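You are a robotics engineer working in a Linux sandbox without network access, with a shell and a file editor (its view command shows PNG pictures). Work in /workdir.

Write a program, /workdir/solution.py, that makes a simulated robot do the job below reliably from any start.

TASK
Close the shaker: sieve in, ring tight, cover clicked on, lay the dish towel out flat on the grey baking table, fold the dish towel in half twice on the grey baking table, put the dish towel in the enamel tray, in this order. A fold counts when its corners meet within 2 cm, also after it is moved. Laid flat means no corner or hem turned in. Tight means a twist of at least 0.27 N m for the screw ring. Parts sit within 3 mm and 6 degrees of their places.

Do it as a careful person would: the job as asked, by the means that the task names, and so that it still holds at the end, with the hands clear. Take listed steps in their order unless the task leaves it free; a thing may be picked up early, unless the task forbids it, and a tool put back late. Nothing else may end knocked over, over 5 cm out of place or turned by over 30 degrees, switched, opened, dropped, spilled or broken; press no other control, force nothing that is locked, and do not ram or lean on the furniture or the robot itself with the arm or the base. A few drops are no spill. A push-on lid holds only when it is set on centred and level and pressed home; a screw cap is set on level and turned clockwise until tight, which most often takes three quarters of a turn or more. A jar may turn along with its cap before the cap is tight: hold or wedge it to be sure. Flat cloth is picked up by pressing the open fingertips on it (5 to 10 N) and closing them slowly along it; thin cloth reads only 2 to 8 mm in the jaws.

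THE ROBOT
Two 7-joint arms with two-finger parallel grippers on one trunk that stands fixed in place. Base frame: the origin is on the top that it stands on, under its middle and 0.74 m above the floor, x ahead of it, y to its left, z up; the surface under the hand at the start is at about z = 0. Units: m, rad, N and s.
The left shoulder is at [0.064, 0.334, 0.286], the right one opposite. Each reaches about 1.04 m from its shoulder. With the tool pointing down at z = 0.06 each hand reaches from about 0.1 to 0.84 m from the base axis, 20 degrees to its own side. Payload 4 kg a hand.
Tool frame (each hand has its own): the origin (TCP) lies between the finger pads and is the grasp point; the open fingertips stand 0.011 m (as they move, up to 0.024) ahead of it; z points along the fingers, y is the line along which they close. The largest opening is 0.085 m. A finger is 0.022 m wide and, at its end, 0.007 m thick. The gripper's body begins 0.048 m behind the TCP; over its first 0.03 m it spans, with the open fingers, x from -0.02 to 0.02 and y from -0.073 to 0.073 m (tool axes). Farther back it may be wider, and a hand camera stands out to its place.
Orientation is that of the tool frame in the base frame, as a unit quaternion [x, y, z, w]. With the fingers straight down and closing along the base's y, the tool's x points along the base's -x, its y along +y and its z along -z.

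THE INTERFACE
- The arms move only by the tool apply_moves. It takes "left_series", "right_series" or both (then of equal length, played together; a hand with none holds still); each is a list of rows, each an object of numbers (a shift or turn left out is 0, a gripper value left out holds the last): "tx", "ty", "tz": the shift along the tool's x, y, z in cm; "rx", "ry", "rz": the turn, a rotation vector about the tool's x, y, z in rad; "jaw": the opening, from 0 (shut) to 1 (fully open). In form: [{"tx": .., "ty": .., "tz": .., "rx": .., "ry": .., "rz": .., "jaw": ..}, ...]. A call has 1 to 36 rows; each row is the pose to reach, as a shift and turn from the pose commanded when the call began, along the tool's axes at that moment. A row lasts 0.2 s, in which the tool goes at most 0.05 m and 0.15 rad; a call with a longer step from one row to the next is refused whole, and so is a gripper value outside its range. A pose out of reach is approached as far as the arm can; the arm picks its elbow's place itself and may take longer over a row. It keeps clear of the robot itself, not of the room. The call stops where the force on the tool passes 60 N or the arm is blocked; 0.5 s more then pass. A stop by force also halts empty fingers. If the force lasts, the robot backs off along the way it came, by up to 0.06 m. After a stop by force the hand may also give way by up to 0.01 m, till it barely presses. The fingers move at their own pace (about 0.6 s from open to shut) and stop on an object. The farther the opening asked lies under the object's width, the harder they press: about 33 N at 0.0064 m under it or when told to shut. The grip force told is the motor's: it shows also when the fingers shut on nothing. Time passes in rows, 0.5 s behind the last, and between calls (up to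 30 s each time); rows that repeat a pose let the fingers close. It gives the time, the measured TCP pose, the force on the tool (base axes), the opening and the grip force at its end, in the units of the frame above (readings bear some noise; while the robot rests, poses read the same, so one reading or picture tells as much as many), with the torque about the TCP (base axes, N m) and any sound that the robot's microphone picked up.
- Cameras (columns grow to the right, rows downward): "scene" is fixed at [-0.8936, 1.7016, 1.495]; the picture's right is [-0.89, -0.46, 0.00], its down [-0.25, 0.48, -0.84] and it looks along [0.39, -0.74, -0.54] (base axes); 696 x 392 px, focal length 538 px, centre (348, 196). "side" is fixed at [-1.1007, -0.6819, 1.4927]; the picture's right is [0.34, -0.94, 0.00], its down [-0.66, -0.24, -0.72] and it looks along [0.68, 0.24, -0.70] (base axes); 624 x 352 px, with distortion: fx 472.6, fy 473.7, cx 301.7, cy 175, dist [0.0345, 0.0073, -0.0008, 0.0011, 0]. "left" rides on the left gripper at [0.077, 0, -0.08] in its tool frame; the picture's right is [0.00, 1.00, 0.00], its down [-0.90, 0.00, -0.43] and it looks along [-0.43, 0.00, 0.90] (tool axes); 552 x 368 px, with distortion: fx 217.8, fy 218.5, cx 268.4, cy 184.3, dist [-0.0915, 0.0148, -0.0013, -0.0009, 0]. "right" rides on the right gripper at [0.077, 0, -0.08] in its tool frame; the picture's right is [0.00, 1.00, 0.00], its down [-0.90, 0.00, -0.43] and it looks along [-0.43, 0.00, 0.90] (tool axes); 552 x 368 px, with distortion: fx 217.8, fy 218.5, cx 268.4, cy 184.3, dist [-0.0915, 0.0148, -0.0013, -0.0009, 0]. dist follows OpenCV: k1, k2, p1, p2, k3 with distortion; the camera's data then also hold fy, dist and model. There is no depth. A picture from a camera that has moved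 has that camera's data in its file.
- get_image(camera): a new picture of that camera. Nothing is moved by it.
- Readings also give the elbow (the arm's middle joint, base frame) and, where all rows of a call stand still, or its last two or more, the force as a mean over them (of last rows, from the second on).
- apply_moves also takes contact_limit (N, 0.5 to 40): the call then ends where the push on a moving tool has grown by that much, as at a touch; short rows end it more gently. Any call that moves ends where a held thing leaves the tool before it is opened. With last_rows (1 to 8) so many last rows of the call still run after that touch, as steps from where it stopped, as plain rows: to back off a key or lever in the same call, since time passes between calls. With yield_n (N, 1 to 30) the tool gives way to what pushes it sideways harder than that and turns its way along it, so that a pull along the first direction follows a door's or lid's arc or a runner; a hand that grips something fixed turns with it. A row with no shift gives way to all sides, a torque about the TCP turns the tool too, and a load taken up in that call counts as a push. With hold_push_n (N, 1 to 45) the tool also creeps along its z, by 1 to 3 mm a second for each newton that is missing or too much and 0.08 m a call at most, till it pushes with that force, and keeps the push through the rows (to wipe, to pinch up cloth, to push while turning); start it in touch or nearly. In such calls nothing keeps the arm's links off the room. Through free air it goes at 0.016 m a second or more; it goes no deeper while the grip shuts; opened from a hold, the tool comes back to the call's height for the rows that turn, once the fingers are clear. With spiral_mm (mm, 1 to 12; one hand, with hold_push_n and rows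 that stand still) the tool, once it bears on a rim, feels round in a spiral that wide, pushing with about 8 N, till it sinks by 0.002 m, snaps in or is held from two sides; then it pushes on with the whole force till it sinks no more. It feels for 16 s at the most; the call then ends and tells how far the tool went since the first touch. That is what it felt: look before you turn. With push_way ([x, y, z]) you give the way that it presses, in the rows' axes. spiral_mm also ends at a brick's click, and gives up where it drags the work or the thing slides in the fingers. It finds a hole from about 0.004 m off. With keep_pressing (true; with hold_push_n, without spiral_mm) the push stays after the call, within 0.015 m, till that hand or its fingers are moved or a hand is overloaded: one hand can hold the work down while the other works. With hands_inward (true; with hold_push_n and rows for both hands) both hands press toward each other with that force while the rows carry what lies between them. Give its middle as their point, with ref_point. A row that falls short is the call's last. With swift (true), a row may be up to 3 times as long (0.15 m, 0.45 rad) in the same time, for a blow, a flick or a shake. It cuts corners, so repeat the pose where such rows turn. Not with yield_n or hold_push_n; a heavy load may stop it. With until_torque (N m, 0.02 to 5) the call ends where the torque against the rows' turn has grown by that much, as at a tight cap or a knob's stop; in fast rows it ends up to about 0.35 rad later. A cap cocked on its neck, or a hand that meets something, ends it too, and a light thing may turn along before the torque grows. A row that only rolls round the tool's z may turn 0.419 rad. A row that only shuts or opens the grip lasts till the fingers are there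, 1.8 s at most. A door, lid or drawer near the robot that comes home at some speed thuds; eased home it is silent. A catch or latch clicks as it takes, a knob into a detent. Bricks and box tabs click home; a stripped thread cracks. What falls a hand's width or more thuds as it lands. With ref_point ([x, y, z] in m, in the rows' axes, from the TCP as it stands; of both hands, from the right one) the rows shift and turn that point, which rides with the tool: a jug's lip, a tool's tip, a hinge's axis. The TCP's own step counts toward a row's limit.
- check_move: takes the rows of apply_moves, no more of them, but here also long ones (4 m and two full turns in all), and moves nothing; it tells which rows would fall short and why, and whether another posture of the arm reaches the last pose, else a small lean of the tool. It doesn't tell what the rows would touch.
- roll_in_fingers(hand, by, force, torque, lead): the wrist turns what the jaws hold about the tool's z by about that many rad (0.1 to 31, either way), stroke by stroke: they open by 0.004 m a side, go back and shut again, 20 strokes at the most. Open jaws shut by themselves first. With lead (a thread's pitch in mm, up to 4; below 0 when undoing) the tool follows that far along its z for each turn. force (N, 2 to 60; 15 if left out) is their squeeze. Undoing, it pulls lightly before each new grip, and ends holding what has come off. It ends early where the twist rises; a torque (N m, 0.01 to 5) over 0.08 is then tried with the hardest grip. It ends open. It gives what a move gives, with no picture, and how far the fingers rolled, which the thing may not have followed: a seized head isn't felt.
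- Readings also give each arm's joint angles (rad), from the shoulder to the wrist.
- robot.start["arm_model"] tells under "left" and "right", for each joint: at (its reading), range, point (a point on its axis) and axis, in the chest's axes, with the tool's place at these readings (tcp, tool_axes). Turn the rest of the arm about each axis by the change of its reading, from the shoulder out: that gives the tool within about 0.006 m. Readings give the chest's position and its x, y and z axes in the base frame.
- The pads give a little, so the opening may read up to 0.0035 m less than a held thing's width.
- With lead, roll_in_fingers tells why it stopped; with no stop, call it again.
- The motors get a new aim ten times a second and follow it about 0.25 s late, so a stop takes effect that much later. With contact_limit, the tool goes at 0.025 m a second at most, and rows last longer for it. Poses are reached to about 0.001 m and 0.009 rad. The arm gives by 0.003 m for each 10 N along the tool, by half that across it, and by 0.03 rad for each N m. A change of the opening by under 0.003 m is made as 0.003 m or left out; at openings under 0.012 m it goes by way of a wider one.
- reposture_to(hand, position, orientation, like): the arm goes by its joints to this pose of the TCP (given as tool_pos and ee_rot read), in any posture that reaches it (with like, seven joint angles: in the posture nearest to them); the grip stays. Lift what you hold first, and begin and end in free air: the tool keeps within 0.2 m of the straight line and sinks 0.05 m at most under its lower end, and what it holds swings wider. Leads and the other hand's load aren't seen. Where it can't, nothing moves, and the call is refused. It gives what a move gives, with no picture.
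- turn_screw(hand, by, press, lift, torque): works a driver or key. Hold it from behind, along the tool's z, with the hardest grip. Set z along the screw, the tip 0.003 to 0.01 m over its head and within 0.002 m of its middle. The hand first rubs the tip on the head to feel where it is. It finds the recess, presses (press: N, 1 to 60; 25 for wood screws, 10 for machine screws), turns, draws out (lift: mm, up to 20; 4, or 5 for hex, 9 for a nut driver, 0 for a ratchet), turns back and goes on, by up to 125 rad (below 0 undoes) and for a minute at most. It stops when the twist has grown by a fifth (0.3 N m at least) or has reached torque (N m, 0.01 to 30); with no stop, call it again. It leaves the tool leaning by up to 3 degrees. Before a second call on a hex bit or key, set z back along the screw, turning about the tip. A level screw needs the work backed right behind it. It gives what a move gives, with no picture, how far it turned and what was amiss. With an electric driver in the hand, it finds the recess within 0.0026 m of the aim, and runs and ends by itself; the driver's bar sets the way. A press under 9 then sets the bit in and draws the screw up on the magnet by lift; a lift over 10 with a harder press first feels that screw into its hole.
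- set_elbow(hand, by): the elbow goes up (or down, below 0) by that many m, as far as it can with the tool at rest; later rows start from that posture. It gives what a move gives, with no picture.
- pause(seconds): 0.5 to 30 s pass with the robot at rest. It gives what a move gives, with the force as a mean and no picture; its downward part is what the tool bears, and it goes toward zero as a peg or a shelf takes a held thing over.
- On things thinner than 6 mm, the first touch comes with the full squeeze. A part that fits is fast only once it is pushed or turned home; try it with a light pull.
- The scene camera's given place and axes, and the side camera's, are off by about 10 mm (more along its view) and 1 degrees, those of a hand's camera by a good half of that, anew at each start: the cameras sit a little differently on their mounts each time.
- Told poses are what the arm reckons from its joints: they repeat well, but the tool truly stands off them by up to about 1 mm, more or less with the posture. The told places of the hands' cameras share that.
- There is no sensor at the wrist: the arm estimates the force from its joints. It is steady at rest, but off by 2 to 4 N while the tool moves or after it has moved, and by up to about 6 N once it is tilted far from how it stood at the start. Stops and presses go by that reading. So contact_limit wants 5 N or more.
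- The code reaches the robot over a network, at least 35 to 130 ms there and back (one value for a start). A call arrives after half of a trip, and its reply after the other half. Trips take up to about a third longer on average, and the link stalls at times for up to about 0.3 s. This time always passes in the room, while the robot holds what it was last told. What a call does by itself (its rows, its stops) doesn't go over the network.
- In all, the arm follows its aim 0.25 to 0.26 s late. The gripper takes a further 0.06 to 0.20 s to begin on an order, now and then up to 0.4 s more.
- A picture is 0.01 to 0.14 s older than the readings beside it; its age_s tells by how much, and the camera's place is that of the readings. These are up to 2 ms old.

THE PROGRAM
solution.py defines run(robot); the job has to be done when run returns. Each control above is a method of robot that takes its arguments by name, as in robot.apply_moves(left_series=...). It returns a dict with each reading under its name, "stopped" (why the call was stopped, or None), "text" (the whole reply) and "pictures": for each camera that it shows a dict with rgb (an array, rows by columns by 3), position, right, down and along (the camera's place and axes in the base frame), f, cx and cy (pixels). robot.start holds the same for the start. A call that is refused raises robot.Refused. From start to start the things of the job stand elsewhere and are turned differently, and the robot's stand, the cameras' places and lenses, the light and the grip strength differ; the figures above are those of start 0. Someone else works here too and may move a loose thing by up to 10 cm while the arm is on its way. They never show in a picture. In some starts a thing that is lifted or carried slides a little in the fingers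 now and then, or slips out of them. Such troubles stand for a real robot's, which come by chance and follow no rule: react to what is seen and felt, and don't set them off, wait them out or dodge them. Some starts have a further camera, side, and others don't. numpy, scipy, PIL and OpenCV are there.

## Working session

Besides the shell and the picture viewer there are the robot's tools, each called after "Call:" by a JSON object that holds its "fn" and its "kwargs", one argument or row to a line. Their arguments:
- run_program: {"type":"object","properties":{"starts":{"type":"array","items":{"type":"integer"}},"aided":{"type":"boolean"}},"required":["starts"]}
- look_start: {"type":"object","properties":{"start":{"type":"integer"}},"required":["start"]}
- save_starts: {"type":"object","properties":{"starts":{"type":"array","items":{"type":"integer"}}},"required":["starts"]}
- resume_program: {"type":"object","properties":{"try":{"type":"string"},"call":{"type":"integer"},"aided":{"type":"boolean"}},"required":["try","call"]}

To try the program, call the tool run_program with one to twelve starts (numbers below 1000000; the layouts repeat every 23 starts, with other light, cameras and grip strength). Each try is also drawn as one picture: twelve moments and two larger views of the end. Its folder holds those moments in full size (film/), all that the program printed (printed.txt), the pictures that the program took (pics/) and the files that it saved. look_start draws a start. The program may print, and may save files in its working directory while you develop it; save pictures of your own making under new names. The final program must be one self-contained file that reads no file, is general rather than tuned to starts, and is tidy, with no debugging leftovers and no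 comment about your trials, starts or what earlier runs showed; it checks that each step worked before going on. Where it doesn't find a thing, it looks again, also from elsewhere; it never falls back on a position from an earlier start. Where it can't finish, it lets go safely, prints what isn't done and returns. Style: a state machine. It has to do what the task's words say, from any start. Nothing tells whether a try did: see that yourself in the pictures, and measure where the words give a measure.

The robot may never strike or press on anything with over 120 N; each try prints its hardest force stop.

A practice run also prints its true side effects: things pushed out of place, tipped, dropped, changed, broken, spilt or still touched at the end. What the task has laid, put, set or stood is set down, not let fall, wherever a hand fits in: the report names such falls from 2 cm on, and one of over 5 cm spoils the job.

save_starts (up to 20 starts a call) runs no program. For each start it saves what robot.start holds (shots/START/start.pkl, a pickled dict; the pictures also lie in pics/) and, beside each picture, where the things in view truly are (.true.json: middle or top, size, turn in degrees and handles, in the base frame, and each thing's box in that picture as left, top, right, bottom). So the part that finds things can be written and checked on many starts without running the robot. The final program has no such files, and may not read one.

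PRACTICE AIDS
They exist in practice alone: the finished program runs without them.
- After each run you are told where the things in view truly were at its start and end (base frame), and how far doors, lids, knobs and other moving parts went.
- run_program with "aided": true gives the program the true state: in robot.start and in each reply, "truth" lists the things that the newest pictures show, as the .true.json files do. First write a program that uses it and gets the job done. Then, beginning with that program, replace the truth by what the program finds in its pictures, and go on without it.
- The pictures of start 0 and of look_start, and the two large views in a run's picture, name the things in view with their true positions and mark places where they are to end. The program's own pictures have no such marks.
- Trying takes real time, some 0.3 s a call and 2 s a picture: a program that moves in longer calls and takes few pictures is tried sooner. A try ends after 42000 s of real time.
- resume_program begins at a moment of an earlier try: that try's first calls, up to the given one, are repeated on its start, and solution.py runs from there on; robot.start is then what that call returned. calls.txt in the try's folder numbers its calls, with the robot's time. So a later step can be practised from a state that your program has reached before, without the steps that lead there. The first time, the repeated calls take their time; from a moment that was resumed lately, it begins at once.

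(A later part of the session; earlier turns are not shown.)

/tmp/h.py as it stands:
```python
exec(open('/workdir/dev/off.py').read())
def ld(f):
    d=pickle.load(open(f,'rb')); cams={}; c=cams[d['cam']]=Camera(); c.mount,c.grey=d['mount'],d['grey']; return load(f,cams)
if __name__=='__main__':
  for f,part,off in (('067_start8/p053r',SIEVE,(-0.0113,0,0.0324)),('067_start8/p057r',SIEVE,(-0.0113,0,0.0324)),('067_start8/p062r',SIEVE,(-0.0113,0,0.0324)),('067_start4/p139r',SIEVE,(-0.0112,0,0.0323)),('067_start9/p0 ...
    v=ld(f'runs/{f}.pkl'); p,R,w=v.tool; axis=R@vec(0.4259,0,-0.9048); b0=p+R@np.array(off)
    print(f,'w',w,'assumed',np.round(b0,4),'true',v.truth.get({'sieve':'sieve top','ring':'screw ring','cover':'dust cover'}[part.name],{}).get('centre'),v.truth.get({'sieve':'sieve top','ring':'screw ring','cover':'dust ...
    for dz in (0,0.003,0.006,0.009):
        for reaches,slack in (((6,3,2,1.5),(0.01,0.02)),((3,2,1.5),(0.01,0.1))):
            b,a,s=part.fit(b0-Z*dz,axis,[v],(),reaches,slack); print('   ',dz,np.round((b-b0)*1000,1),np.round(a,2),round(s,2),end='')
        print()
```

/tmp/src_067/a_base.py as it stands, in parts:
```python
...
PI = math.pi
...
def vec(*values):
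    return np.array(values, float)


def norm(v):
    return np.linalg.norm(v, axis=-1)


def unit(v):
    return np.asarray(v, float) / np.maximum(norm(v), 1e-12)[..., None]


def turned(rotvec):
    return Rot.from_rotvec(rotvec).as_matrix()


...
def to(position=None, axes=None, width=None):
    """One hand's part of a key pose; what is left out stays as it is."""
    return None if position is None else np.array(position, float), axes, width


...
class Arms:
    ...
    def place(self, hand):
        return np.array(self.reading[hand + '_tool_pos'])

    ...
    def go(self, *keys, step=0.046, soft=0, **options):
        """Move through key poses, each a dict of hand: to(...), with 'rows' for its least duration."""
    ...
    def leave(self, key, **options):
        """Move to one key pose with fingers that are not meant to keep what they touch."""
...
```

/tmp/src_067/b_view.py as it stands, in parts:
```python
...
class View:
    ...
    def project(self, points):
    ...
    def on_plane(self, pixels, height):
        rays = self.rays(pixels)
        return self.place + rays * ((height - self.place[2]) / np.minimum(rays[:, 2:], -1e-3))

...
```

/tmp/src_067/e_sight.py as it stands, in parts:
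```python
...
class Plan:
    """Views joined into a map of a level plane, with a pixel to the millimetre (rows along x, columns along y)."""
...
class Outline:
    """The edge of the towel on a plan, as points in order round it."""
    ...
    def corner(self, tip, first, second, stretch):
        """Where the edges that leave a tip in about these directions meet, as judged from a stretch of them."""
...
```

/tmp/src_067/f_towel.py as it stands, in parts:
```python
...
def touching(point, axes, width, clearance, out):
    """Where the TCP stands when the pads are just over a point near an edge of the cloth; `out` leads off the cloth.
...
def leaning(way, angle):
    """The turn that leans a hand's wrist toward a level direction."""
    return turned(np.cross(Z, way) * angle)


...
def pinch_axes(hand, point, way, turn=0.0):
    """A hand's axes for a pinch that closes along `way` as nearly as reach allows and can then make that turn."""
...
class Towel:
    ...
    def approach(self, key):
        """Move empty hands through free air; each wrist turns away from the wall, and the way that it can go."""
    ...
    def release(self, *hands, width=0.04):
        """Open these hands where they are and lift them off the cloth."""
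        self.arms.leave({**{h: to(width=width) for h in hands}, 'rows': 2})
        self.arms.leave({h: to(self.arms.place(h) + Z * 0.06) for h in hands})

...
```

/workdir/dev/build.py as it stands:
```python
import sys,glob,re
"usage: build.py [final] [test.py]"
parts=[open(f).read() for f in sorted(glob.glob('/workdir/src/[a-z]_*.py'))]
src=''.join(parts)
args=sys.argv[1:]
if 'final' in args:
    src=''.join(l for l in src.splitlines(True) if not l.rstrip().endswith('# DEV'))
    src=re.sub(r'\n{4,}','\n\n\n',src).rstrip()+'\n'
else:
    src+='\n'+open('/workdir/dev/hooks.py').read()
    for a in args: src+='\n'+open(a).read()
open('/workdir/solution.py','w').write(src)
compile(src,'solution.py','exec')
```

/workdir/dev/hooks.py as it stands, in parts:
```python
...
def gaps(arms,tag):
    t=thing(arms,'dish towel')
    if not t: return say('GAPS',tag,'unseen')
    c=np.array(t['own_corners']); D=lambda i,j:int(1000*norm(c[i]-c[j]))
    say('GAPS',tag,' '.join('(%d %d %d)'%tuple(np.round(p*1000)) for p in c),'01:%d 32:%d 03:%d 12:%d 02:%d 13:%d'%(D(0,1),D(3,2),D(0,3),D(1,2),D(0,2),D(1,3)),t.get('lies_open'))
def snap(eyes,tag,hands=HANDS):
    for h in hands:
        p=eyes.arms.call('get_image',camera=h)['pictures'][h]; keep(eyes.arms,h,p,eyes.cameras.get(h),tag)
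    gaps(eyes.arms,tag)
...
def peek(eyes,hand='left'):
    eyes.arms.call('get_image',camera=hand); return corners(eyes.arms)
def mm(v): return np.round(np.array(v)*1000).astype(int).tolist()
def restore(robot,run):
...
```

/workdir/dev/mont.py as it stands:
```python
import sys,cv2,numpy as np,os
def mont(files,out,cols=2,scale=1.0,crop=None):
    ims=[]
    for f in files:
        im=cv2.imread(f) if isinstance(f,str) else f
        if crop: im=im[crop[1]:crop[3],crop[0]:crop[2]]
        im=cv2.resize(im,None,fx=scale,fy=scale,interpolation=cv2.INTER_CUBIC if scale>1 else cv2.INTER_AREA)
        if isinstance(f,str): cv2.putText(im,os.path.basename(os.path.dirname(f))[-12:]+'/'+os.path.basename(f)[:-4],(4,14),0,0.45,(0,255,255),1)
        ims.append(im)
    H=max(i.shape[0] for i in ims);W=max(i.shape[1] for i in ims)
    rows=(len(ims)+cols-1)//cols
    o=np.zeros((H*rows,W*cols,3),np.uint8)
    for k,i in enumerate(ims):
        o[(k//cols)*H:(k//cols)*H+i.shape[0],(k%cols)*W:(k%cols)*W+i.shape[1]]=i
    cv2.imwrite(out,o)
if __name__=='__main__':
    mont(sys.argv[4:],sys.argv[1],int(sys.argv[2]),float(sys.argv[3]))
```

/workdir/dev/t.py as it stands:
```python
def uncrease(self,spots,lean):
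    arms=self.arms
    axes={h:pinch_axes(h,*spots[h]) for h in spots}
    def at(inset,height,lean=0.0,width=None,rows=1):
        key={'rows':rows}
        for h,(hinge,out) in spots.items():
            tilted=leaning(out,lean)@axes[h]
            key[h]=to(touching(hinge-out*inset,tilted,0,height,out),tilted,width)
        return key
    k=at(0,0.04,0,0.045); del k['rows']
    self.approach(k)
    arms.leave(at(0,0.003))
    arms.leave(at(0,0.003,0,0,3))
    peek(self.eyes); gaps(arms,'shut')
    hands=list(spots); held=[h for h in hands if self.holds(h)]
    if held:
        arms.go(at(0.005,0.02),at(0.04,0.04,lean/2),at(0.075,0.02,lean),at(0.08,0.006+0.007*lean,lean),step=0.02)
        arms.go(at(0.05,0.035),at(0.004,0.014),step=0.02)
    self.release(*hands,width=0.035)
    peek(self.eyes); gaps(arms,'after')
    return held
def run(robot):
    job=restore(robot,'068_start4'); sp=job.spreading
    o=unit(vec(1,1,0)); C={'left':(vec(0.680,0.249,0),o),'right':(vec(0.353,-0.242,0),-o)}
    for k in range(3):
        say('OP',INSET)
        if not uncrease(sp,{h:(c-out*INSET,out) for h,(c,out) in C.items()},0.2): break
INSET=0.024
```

```bash
cd /workdir; grep -B1 -E "GAPS|OP|\|" runs/071_start4/log.txt | cut -c1-170 | grep -v "^--"; sed -i 's/^INSET=.*/INSET=0.024/' dev/t.py; python3 dev/build.py dev/t.py
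```

```text
OP 0.011
4 apply t=479.5(14) l [0.6688, 0.246, 0.0287] F[-1.9, -1.3, 2.5] w0.0013 g35 r [0.3614, -0.2343, 0.027] F[-0.7, 0.2, 0.9] w0.0013 g36
GAPS shut (688 -239 1) (672 242 16) (338 245 1) (361 -234 11) 01:481 32:479 03:327 12:334 02:597 13:568 0.99
9 apply t=485.8(3) l [0.6657, 0.2437, 0.1004] F[-0.7, -1.4, 0.6] w0.0352 g0 r [0.3634, -0.2316, 0.0986] F[-0.2, 1.4, 0.3] w0.0352 g0
GAPS after (688 -239 1) (678 246 17) (338 245 1) (353 -243 2) 01:485 32:488 03:335 12:340 02:597 13:587 0.99
OP 0.011
15 apply t=492.4(17) l [0.6694, 0.2461, 0.0292] F[-0.3, 1.4, 3.5] w0.0013 g35 r [0.3611, -0.2344, 0.0264] F[-2.6, 0.6, -0.6] w0.0000 g29
GAPS shut (688 -239 1) (672 242 14) (339 246 1) (353 -243 1) 01:481 32:489 03:335 12:333 02:597 13:580 1.0
20 apply t=498.5(2) l [0.6662, 0.2427, 0.1007] F[-0.1, 0.3, 0.6] w0.0352 g0 r [0.3628, -0.2316, 0.0979] F[-0.1, 0.6, -0.5] w0.0347 g0
GAPS after (688 -239 1) (677 244 16) (339 246 1) (353 -243 2) 01:483 32:489 03:335 12:338 02:597 13:585 1.0
OP 0.011
26 apply t=505.7(12) l [0.6689, 0.2449, 0.0292] F[-0.8, -1.1, 1.5] w0.0013 g35 r [0.3615, -0.234, 0.027] F[-1.0, -0.8, -0.1] w0.0000 g28
GAPS shut (688 -239 1) (673 240 13) (339 246 1) (353 -243 2) 01:479 32:489 03:335 12:334 02:597 13:579 1.0
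31 apply t=512.1(3) l [0.666, 0.2426, 0.1014] F[-0.5, 0.2, 2.6] w0.0352 g0 r [0.3628, -0.2314, 0.0985] F[-1.7, 0.3, -1.5] w0.0347 g0
GAPS after (688 -239 1) (677 245 15) (339 246 1) (353 -243 2) 01:484 32:489 03:335 12:338 02:597 13:585 1.0
```

Call:
{"fn": "resume_program", "kwargs": {
  "try": "068_start4",
  "call": 256,
  "aided": true
}}

```text
start 4: the program ran to its end; ended at 512 s after 32 calls; force stops 0; side effects: none; picture: runs/072_start4/film.png
truly, at the start (base frame, m): sieve top middle [0.263, 0.23, 0.018], turned -85.0 degrees; screw ring middle [0.047, 0.229, 0.02], turned -90.0 degrees; dust cover middle [0.08, 0.115, 0.019], turned -90.0 degrees; dish towel middle [0.194, -0.237, 0.025], its own corners [[0.267, -0.345, 0.001], [0.157, -0.23, 0.001], [0.082, -0.209, 0.013], [0.257, -0.311, 0.041]], 16% lying open; grey baking table top [0.33, -0.23, 0.0], turned 90.0 degrees; towel tray top [0.133, -0.55, 0.004], turned -100.0 degrees; enamel tray middle [0.133, -0.55, 0.014], turned -100.0 degrees
truly, at the end (base frame, m): screw ring middle [0.196, 0.125, 0.094], turned 45.0 degrees; dish towel middle [0.514, 0.002, 0.001], its own corners [[0.688, -0.239, 0.001], [0.677, 0.242, 0.005], [0.339, 0.245, 0.001], [0.356, -0.238, 0.006]], 99% lying open; grey baking table top [0.33, -0.23, 0.0], turned 90.0 degrees; towel tray top [0.133, -0.55, 0.004], turned -100.0 degrees; shaker can middle [0.196, 0.125, 0.055], turned -103.0 degrees; enamel tray middle [0.133, -0.55, 0.014], turned -100.0 degrees
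truly, parts that move: pink mailer back wall turns from 90 (shut) to 0 (open) degrees: -0 at the start, -0 to -0 on the way, -0 at the end; pink mailer right outer wall turns from 90 (shut) to 0 (open) degrees: -0 at the start, -0 to -0 on the way, -0 at the end; pink mailer lid turns from 90 (shut) to 0 (open) degrees: -0 at the start, -0 to -0 on the way, -0 at the end; pink mailer front wall turns from 90 (shut) to 0 (open) degrees: 0 at the start, 0 to 0 on the way, 0 at the end; pink mailer left outer wall turns from 90 (shut) to 0 (open) degrees: 0 at the start, 0 to 0 on the way, 0 at the end; pink mailer right wall top turns from 90 (shut) to 0 (open) degrees: 0 at the start, 0 to 0 on the way, 0 at the end; pink mailer right lid wing turns from 90 (shut) to 0 (open) degrees: 0 at the start, 0 to 0 on the way, 0 at the end; pink mailer right front ear turns from 90 (shut) to 0 (open) degrees: -0 at the start, -0 to -0 on the way, -0 at the end
```

```bash
cd /workdir; grep -B1 -E "GAPS|OP|\|" runs/072_start4/log.txt | cut -c1-170 | grep -v "^--"
```

```text
OP 0.024
4 apply t=480.2(21) l [0.6604, 0.2352, 0.0289] F[-0.4, -1.1, 3.5] w0.0016 g35 r [0.3706, -0.2246, 0.027] F[-0.9, 1.0, 0.3] w0.0000 g23
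GAPS shut (688 -239 1) (665 229 22) (339 245 1) (370 -224 2) 01:469 32:470 03:318 12:327 02:596 13:540 0.98
9 apply t=486.4(5) l [0.6587, 0.232, 0.1003] F[-0.1, 1.1, 1.8] w0.0347 g0 r [0.372, -0.2218, 0.0983] F[-1.3, -0.3, -1.0] w0.0347 g0
GAPS after (688 -239 1) (673 241 19) (339 245 1) (364 -231 12) 01:480 32:476 03:324 12:334 02:596 13:564 0.99
OP 0.024
15 apply t=492.9(17) l [0.6608, 0.2355, 0.0287] F[-0.2, -0.9, 2.7] w0.0016 g32 r [0.3706, -0.2255, 0.027] F[-1.8, 0.3, 0.6] w0.0000 g28
GAPS shut (688 -239 1) (662 235 20) (339 245 1) (371 -226 2) 01:475 32:472 03:317 12:323 02:596 13:545 0.99
20 apply t=499.1(2) l [0.6573, 0.233, 0.1004] F[-0.5, -0.7, 1.1] w0.0355 g0 r [0.3723, -0.2222, 0.0985] F[-0.4, -0.4, -0.3] w0.0347 g0
GAPS after (688 -239 1) (675 243 13) (339 245 1) (365 -231 12) 01:482 32:476 03:323 12:336 02:596 13:566 0.99
OP 0.024
26 apply t=505.7(21) l [0.6602, 0.234, 0.0293] F[-1.3, 0.5, 3.6] w0.0013 g35 r [0.3702, -0.2257, 0.0273] F[-1.1, 0.2, -0.4] w0.0013 g36
GAPS shut (688 -239 1) (662 232 12) (339 245 1) (371 -226 8) 01:471 32:472 03:317 12:323 02:596 13:542 0.98
31 apply t=512.2(7) l [0.657, 0.2314, 0.0999] F[-0.6, -0.9, 1.4] w0.0352 g0 r [0.3719, -0.2228, 0.0983] F[-1.3, 0.5, -0.7] w0.0352 g0
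GAPS after (688 -239 1) (677 242 5) (339 245 1) (356 -238 6) 01:481 32:483 03:332 12:338 02:596 13:577 0.99
```

```bash
cd /workdir; cat > dev/t.py <<'E'
def keys(spots):
    axes={h:pinch_axes(h,*spots[h]) for h in spots}
    def at(inset,height,lean=0.0,width=None,rows=None):
        key={'rows':rows} if rows else {}
        for h,(hinge,out) in spots.items():
            tilted=leaning(out,lean)@axes[h]
            key[h]=to(touching(hinge-out*inset,tilted,0,height,out),tilted,width)
        return key
    return at
def measure(self,spots):
    at=keys(spots)
    self.approach(at(0.12,0.04,0,0.06)); snap(self.eyes,'inside')
    self.arms.leave(at(0,0.04)); snap(self.eyes,'hover')
def uncrease(self,spots,lean,low,back):
    arms=self.arms; at=keys(spots)
    arms.leave(at(0,0.003,0,0.05))
    arms.leave(at(0,0.003,0,0,3))
    peek(self.eyes); gaps(arms,'shut')
    hands=list(spots)
    arms.go(at(0.005,0.02),at(0.04,0.04,lean/2),at(0.075,0.02,lean),at(0.08,low,lean),at(0.08,low,lean,None,DWELL),step=0.02)
    snap(self.eyes,'bent')
    arms.go(at(0.05,0.035),*back(at),step=0.02)
    peek(self.eyes); gaps(arms,'back')
    self.release(*hands,width=0.035)
    peek(self.eyes); gaps(arms,'after')
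def run(robot):
    job=restore(robot,'068_start4'); sp=job.spreading
    o=unit(vec(1,1,0)); o2=unit(vec(-1,1,0)); C={'left':(vec(0.680,0.247,0),o),'right':(vec(0.353,-0.242,0),-o)}
    if LOOK: measure(sp,{'left':(vec(0.337,0.244,0),o2),'right':(vec(0.688,-0.24,0),-o2)})
    if LOOK: measure(sp,C)
    else: sp.approach(keys(C)(0,0.04,0,0.05))
    uncrease(sp,{h:(c-out*{'left':0.023,'right':0.013}[h],out) for h,(c,out) in C.items()},LEAN,LOW,lambda at:[at(0.004,0.014)])
    if LOOK: measure(sp,C)
LOOK=1;LEAN=0;LOW=0.004;DWELL=10
E
python3 dev/build.py dev/t.py
```

```text
(no output)
```

Call:
{"fn": "resume_program", "kwargs": {
  "try": "068_start4",
  "call": 256,
  "aided": true
}}

```text
start 4: the program ran to its end; ended at 504 s after 31 calls; force stops 0; side effects: none; picture: runs/073_start4/film.png
truly, at the start (base frame, m): sieve top middle [0.263, 0.23, 0.018], turned -85.0 degrees; screw ring middle [0.047, 0.229, 0.02], turned -90.0 degrees; dust cover middle [0.08, 0.115, 0.019], turned -90.0 degrees; dish towel middle [0.194, -0.237, 0.025], its own corners [[0.267, -0.345, 0.001], [0.157, -0.23, 0.001], [0.082, -0.209, 0.013], [0.257, -0.311, 0.041]], 16% lying open; grey baking table top [0.33, -0.23, 0.0], turned 90.0 degrees; towel tray top [0.133, -0.55, 0.004], turned -100.0 degrees; enamel tray middle [0.133, -0.55, 0.014], turned -100.0 degrees
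truly, at the end (base frame, m): screw ring middle [0.196, 0.125, 0.094], turned 45.0 degrees; dish towel middle [0.513, 0.002, 0.001], its own corners [[0.688, -0.239, 0.001], [0.678, 0.246, 0.009], [0.338, 0.245, 0.001], [0.354, -0.242, 0.002]], 99% lying open; grey baking table top [0.33, -0.23, 0.0], turned 90.0 degrees; towel tray top [0.133, -0.55, 0.004], turned -100.0 degrees; enamel tray middle [0.133, -0.55, 0.014], turned -100.0 degrees; shaker can middle [0.196, 0.125, 0.055], turned -103.0 degrees; pink mailer middle [0.315, -0.21, -0.356], turned -90.0 degrees; pink mailer back wall middle [0.418, -0.21, -0.356], turned to -0.0 degrees (shut 90.0, open 0.0); pink mailer right outer wall middle [0.315, -0.355, -0.356], turned to -0.0 degrees (shut 90.0, open 0.0); pink mailer front wall middle [0.212, -0.21, -0.356], turned to 0.0 degrees (shut 90.0, open 0.0); pink mailer right wall top middle [0.315, -0.395, -0.356], turned to 0.0 degrees (shut 90.0, open 0.0)
truly, parts that move: pink mailer lid turns from 90 (shut) to 0 (open) degrees: -0 at the start, -0 to -0 on the way, -0 at the end; pink mailer right lid wing turns from 90 (shut) to 0 (open) degrees: 0 at the start, 0 to 0 on the way, 0 at the end; pink mailer back wall turns from 90 (shut) to 0 (open) degrees: -0 at the start, -0 to -0 on the way, -0 at the end; pink mailer left outer wall turns from 90 (shut) to 0 (open) degrees: 0 at the start, 0 to 0 on the way, 0 at the end; pink mailer right outer wall turns from 90 (shut) to 0 (open) degrees: -0 at the start, -0 to -0 on the way, -0 at the end; pink mailer front wall turns from 90 (shut) to 0 (open) degrees: 0 at the start, 0 to 0 on the way, 0 at the end; pink mailer right wall top turns from 90 (shut) to 0 (open) degrees: 0 at the start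, 0 to 0 on the way, 0 at the end; pink mailer right front ear turns from 90 (shut) to 0 (open) degrees: -0 at the start, -0 to -0 on the way, -0 at the end
```

```bash
cd /workdir; grep -B1 -E "GAPS|OP|\|" runs/073_start4/log.txt | cut -c1-170 | grep -v "^--"; sed -i 's/^LOOK=.*/LOOK=0;LEAN=0.45;LOW=0.007;DWELL=1/' dev/t.py; python3 dev/build.py dev/t.py
```

```text
1 apply t=475.3(15) l [0.4214, 0.1584, 0.0639] F[1.0, -0.7, 0.7] w0.0600 g0 r [0.5967, -0.1618, 0.0651] F[-1.4, 2.0, 1.5] w0.0600 g0
GAPS inside (688 -239 1) (671 234 22) (338 245 1) (359 -235 12) 01:473 32:480 03:329 12:333 02:597 13:563 0.99
4 apply t=477.2(3) l [0.3373, 0.2449, 0.0647] F[0.0, -0.4, 1.0] w0.0600 g0 r [0.6839, -0.2469, 0.0662] F[-0.5, 1.9, 1.0] w0.0600 g0
GAPS hover (688 -239 1) (671 234 22) (338 245 1) (359 -235 12) 01:473 32:480 03:329 12:333 02:597 13:563 0.99
8 apply t=482.2(7) l [0.5898, 0.1692, 0.066] F[-2.5, -0.3, 1.8] w0.0600 g0 r [0.4375, -0.1564, 0.0654] F[-0.5, 0.6, 0.8] w0.0600 g0
GAPS inside (688 -239 1) (671 234 22) (338 245 1) (359 -235 12) 01:473 32:480 03:329 12:333 02:597 13:563 0.99
11 apply t=484.0(3) l [0.6732, 0.2532, 0.066] F[-1.3, -0.4, 1.6] w0.0600 g0 r [0.3529, -0.2418, 0.0637] F[-0.8, 0.9, 0.1] w0.0600 g0
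GAPS hover (688 -239 1) (671 234 22) (338 245 1) (359 -235 12) 01:473 32:480 03:329 12:333 02:597 13:563 0.99
15 apply t=489.1(15) l [0.6626, 0.2325, 0.03] F[-0.3, -0.4, 2.1] w0.0016 g35 r [0.3627, -0.2328, 0.0269] F[-1.3, 0.8, 1.0] w0.0013 g35
GAPS shut (688 -239 1) (665 229 24) (338 245 1) (362 -233 10) 01:469 32:478 03:326 12:328 02:597 13:552 0.98
17 apply t=493.6(36) l [0.6064, 0.1761, 0.0302] F[-0.6, 0.7, 1.9] w0.0016 g35 r [0.4178, -0.1759, 0.0283] F[-1.3, 0.7, 0.6] w0.0013 g35
GAPS bent (688 -239 1) (609 173 24) (338 245 1) (417 -176 11) 01:420 32:428 03:278 12:281 02:597 13:398 0.94
20 apply t=496.1(19) l [0.6588, 0.2299, 0.0402] F[-2.4, -1.1, 0.8] w0.0016 g36 r [0.3645, -0.2299, 0.0375] F[-1.2, 0.8, 0.4] w0.0013 g35
GAPS back (688 -239 1) (661 227 34) (338 245 1) (364 -230 20) 01:467 32:476 03:324 12:325 02:597 13:545 0.98
23 apply t=498.8(5) l [0.6585, 0.2296, 0.0999] F[0.8, 0.8, 0.9] w0.0355 g0 r [0.3653, -0.2306, 0.0982] F[-0.1, 0.9, -0.7] w0.0352 g0
GAPS after (688 -239 1) (678 246 9) (338 245 1) (354 -242 2) 01:485 32:487 03:334 12:340 02:597 13:585 0.99
26 apply t=502.3(4) l [0.5897, 0.1697, 0.0656] F[0.1, 0.5, 1.9] w0.0605 g0 r [0.4373, -0.1563, 0.0631] F[-1.6, -0.1, 0.7] w0.0605 g0
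GAPS inside (688 -239 1) (678 246 9) (338 245 1) (354 -242 2) 01:485 32:487 03:334 12:340 02:597 13:585 0.99
29 apply t=504.1(4) l [0.6739, 0.2532, 0.0656] F[0.8, 0.9, 2.1] w0.0605 g0 r [0.3528, -0.2421, 0.0647] F[0.1, 0.3, 0.1] w0.0605 g0
GAPS hover (688 -239 1) (678 246 9) (338 245 1) (354 -242 2) 01:485 32:487 03:334 12:340 02:597 13:585 0.99
```

Call:
{"fn": "resume_program", "kwargs": {
  "try": "068_start4",
  "call": 256,
  "aided": true
}}

```text
start 4: the program ran to its end; ended at 488 s after 13 calls; force stops 0; side effects: none; picture: runs/074_start4/film.png
truly, at the start (base frame, m): sieve top middle [0.263, 0.23, 0.018], turned -85.0 degrees; screw ring middle [0.047, 0.229, 0.02], turned -90.0 degrees; dust cover middle [0.08, 0.115, 0.019], turned -90.0 degrees; dish towel middle [0.194, -0.237, 0.025], its own corners [[0.267, -0.345, 0.001], [0.157, -0.23, 0.001], [0.082, -0.209, 0.013], [0.257, -0.311, 0.041]], 16% lying open; grey baking table top [0.33, -0.23, 0.0], turned 90.0 degrees; towel tray top [0.133, -0.55, 0.004], turned -100.0 degrees; enamel tray middle [0.133, -0.55, 0.014], turned -100.0 degrees
truly, at the end (base frame, m): screw ring middle [0.196, 0.125, 0.094], turned 45.0 degrees; dish towel middle [0.513, 0.002, 0.001], its own corners [[0.688, -0.239, 0.001], [0.677, 0.247, 0.009], [0.338, 0.245, 0.001], [0.353, -0.243, 0.001]], 99% lying open; grey baking table top [0.33, -0.23, 0.0], turned 90.0 degrees; towel tray top [0.133, -0.55, 0.004], turned -100.0 degrees; shaker can middle [0.196, 0.125, 0.055], turned -103.0 degrees; enamel tray middle [0.133, -0.55, 0.014], turned -100.0 degrees
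truly, parts that move: pink mailer back wall turns from 90 (shut) to 0 (open) degrees: -0 at the start, -0 to -0 on the way, -0 at the end; pink mailer right outer wall turns from 90 (shut) to 0 (open) degrees: -0 at the start, -0 to -0 on the way, -0 at the end; pink mailer front wall turns from 90 (shut) to 0 (open) degrees: 0 at the start, 0 to 0 on the way, 0 at the end; pink mailer right wall top turns from 90 (shut) to 0 (open) degrees: 0 at the start, 0 to 0 on the way, 0 at the end; pink mailer lid turns from 90 (shut) to 0 (open) degrees: -0 at the start, -0 to -0 on the way, -0 at the end; pink mailer left outer wall turns from 90 (shut) to 0 (open) degrees: 0 at the start, 0 to 0 on the way, 0 at the end; pink mailer right front ear turns from 90 (shut) to 0 (open) degrees: -0 at the start, -0 to -0 on the way, -0 at the end; pink mailer right lid wing turns from 90 (shut) to 0 (open) degrees: 0 at the start, 0 to 0 on the way, 0 at the end
```

```bash
cd /workdir; grep -B1 -E "GAPS|OP|\|" runs/074_start4/log.txt | cut -c1-170 | grep -v "^--"; cd runs; python3 ../dev/mont.py ../v/a.png 3 0.83 073_start4/*l{inside,bent}.png 074_start4/*bent.png
```

```text
4 apply t=480.2(21) l [0.6622, 0.233, 0.0292] F[-0.6, -0.9, 2.1] w0.0016 g35 r [0.3621, -0.2327, 0.0271] F[-0.8, 0.6, 0.0] w0.0013 g36
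GAPS shut (688 -239 1) (664 231 23) (338 245 1) (362 -233 10) 01:471 32:478 03:326 12:327 02:597 13:553 0.98
6 apply t=482.3(21) l [0.6126, 0.1843, 0.031] F[-1.9, -0.1, 2.1] w0.0016 g35 r [0.4122, -0.1838, 0.0281] F[-1.0, 0.8, 1.6] w0.0013 g35
GAPS bent (688 -239 1) (613 180 26) (338 245 1) (417 -179 13) 01:426 32:431 03:277 12:283 02:597 13:409 0.94
9 apply t=485.0(21) l [0.6592, 0.23, 0.0397] F[-1.1, -0.4, 1.1] w0.0016 g35 r [0.3649, -0.23, 0.0384] F[-1.0, 1.1, 0.2] w0.0013 g35
GAPS back (688 -239 1) (661 227 34) (338 245 1) (365 -230 21) 01:467 32:476 03:323 12:325 02:597 13:544 0.98
12 apply t=487.5(1) l [0.6585, 0.2301, 0.1011] F[0.3, -1.0, 2.9] w0.0355 g0 r [0.365, -0.2296, 0.0989] F[-1.3, 0.8, -0.1] w0.0352 g0
GAPS after (688 -239 1) (677 247 9) (338 245 1) (353 -243 1) 01:486 32:488 03:335 12:339 02:597 13:587 0.99
```

View /workdir/v/a.png

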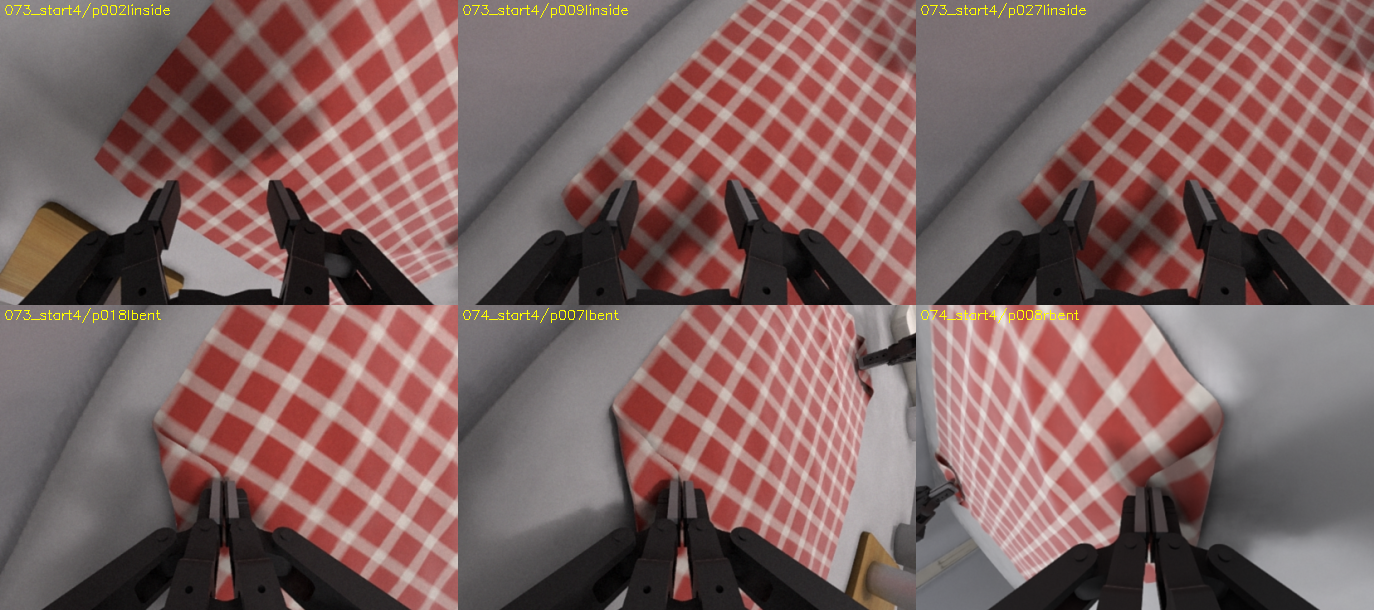

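```bash
cd /workdir; cat dev/off.py; cat > /tmp/c.py <<'E'
exec(open('/tmp/h.py').read().split("if __name__")[0])
o=unit(vec(1,1,0)); o2=unit(vec(-1,1,0)); ims=[]
for a,b,C,out,i in (('002l','005l',(0.337,0.244),o2,2),('003r','006r',(0.688,-0.24),-o2,0),('009l','012l',(0.68,0.247),o,1),('010r','013r',(0.353,-0.242),-o,3),('027l','030l',(0.68,0.247),o,1),('028r','031r',(0.353,-0.242),-o,3)):
    C=vec(*C,0); res=[]
    for n in (a,b):
        v=ld(f'runs/073_start4/p{n}.pkl'); T=np.array(v.truth['dish towel']['own_corners'][i])
        ol=Outline(Plan([v],C-out*0.04,(0.12,0.12),(),0.001))
        near=ol.points[(norm(ol.points-C)<0.05)&ol.true]
        e=((near-C)@out).max(); k=((C+out*e-v.place)@out)/v.place[2]
        pred=(v.on_plane(v.project(T[None]),0.001)[0]-C)@out
        try: cc=ol.corner(C,turned(Z*0.75*PI)@out,turned(-Z*0.75*PI)@out,(0.035,0.11)); cc=mm([(cc-C)@out,(cc-C)@np.cross(Z,out)])
        except Failed as x: cc=None
        res.append((e,k)); print(n,'e %.1f k %.2f pred %.1f'%(e*1000,k,pred*1000),'corner',cc)
        p=ol.plan; im=cv2.applyColorMap(np.clip((p.dye+0.2)*200,0,255).astype(np.uint8),cv2.COLORMAP_TURBO)
        for q,tr in zip(((ol.points-p.origin)*1000).astype(int),ol.true): im[q[0],q[1]]=255*tr
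        ims.append(im[::-1,::-1])
    z=(res[0][0]-res[1][0])/(res[0][1]-res[1][1]); print('   z %.1f  d %.1f   true z %d d %.1f'%(z*1000,-1000*(res[1][0]-z*res[1][1]),T[2]*1000-1,-(T-C)@out*1000))
cv2.imwrite('v/a.png',np.vstack([np.hstack(ims[k::2]) for k in (0,1)]))
E
python3 /tmp/c.py
```

```text
import sys,glob,pickle,time
src=''.join(open(f).read() for f in sorted(glob.glob('/workdir/src/[a-z]_*.py')))
exec(compile(src,'src','exec'))
_log.append(sys.stdout)
def load(f,cams):
    d=pickle.load(open(f,'rb')); h=d.get('cam') or {'l':'left','r':'right','s':'scene'}[os.path.basename(f)[4]]; L=d['last']
    tool=(np.array(L[h+'_tool_pos']),Rot.from_quat(L[h+'_ee_rot']).as_matrix(),L[h+'_gripper_width']) if h in HANDS else None
    v=View(d,cams.setdefault(h,Camera()),tool); v.truth={t['name']:t for t in d.get('truth') or []}; v.raw=d['rgb']; v.name=os.path.basename(f); v.hand=h
    return vTraceback (most recent call last):
  File "/tmp/c.py", line 11, in <module>
    try: cc=ol.corner(C,turned(Z*0.75*PI)@out,turned(-Z*0.75*PI)@out,(0.035,0.11)); cc=mm([(cc-C)@out,(cc-C)@np.cross(Z,out)])
                                                                                       ^^
NameError: name 'mm' is not defined
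```

View /workdir/v/a.png

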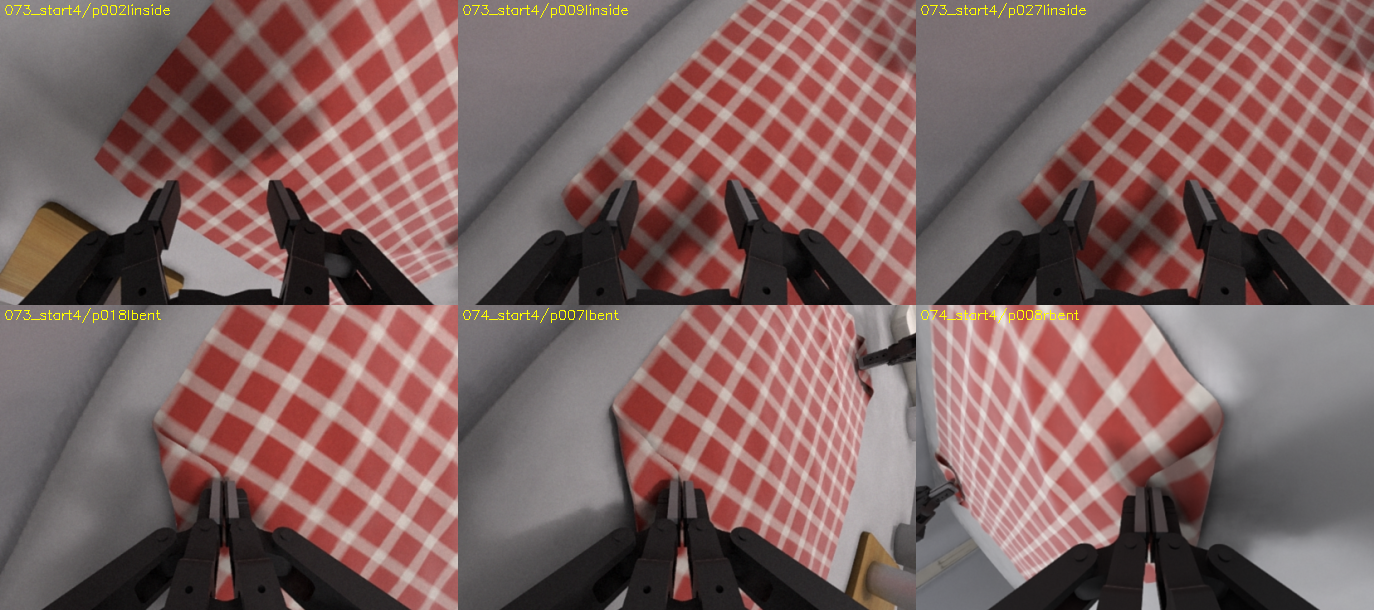

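```bash
cd /workdir; echo "def mm(v): return np.round(np.array(v)*1000).astype(int).tolist()" >> dev/off.py; python3 /tmp/c.py
```

```text
002l e -1.1 k 0.79 pred -0.0 corner [0, 2]
005l e -0.4 k -0.03 pred 0.0 corner None
   z -0.9  d 0.4   true z 0 d -0.0
003r e -4.6 k 0.75 pred -0.7 corner None
006r e -4.6 k 0.01 pred -0.7 corner None
   z 0.0  d 4.6   true z 0 d 0.7
009l e -1.1 k 0.66 pred -1.7 corner None
012l e -11.0 k -0.08 pred -18.0 corner None
   z 13.5  d 10.0   true z 21 d 15.6
010r e -0.4 k 0.94 pred 1.4 corner None
013r e -6.8 k -0.01 pred -9.5 corner None
   z 6.7  d 6.7   true z 11 d 9.2
027l e 0.3 k 0.67 pred 3.4 corner None
030l e -3.9 k -0.03 pred -2.3 corner None
   z 6.0  d 3.7   true z 8 d 2.1
028r e -1.1 k 0.95 pred 0.3 corner None
031r e -1.1 k 0.03 pred -0.7 corner None
   z 0.0  d 1.1   true z 1 d 0.7
```

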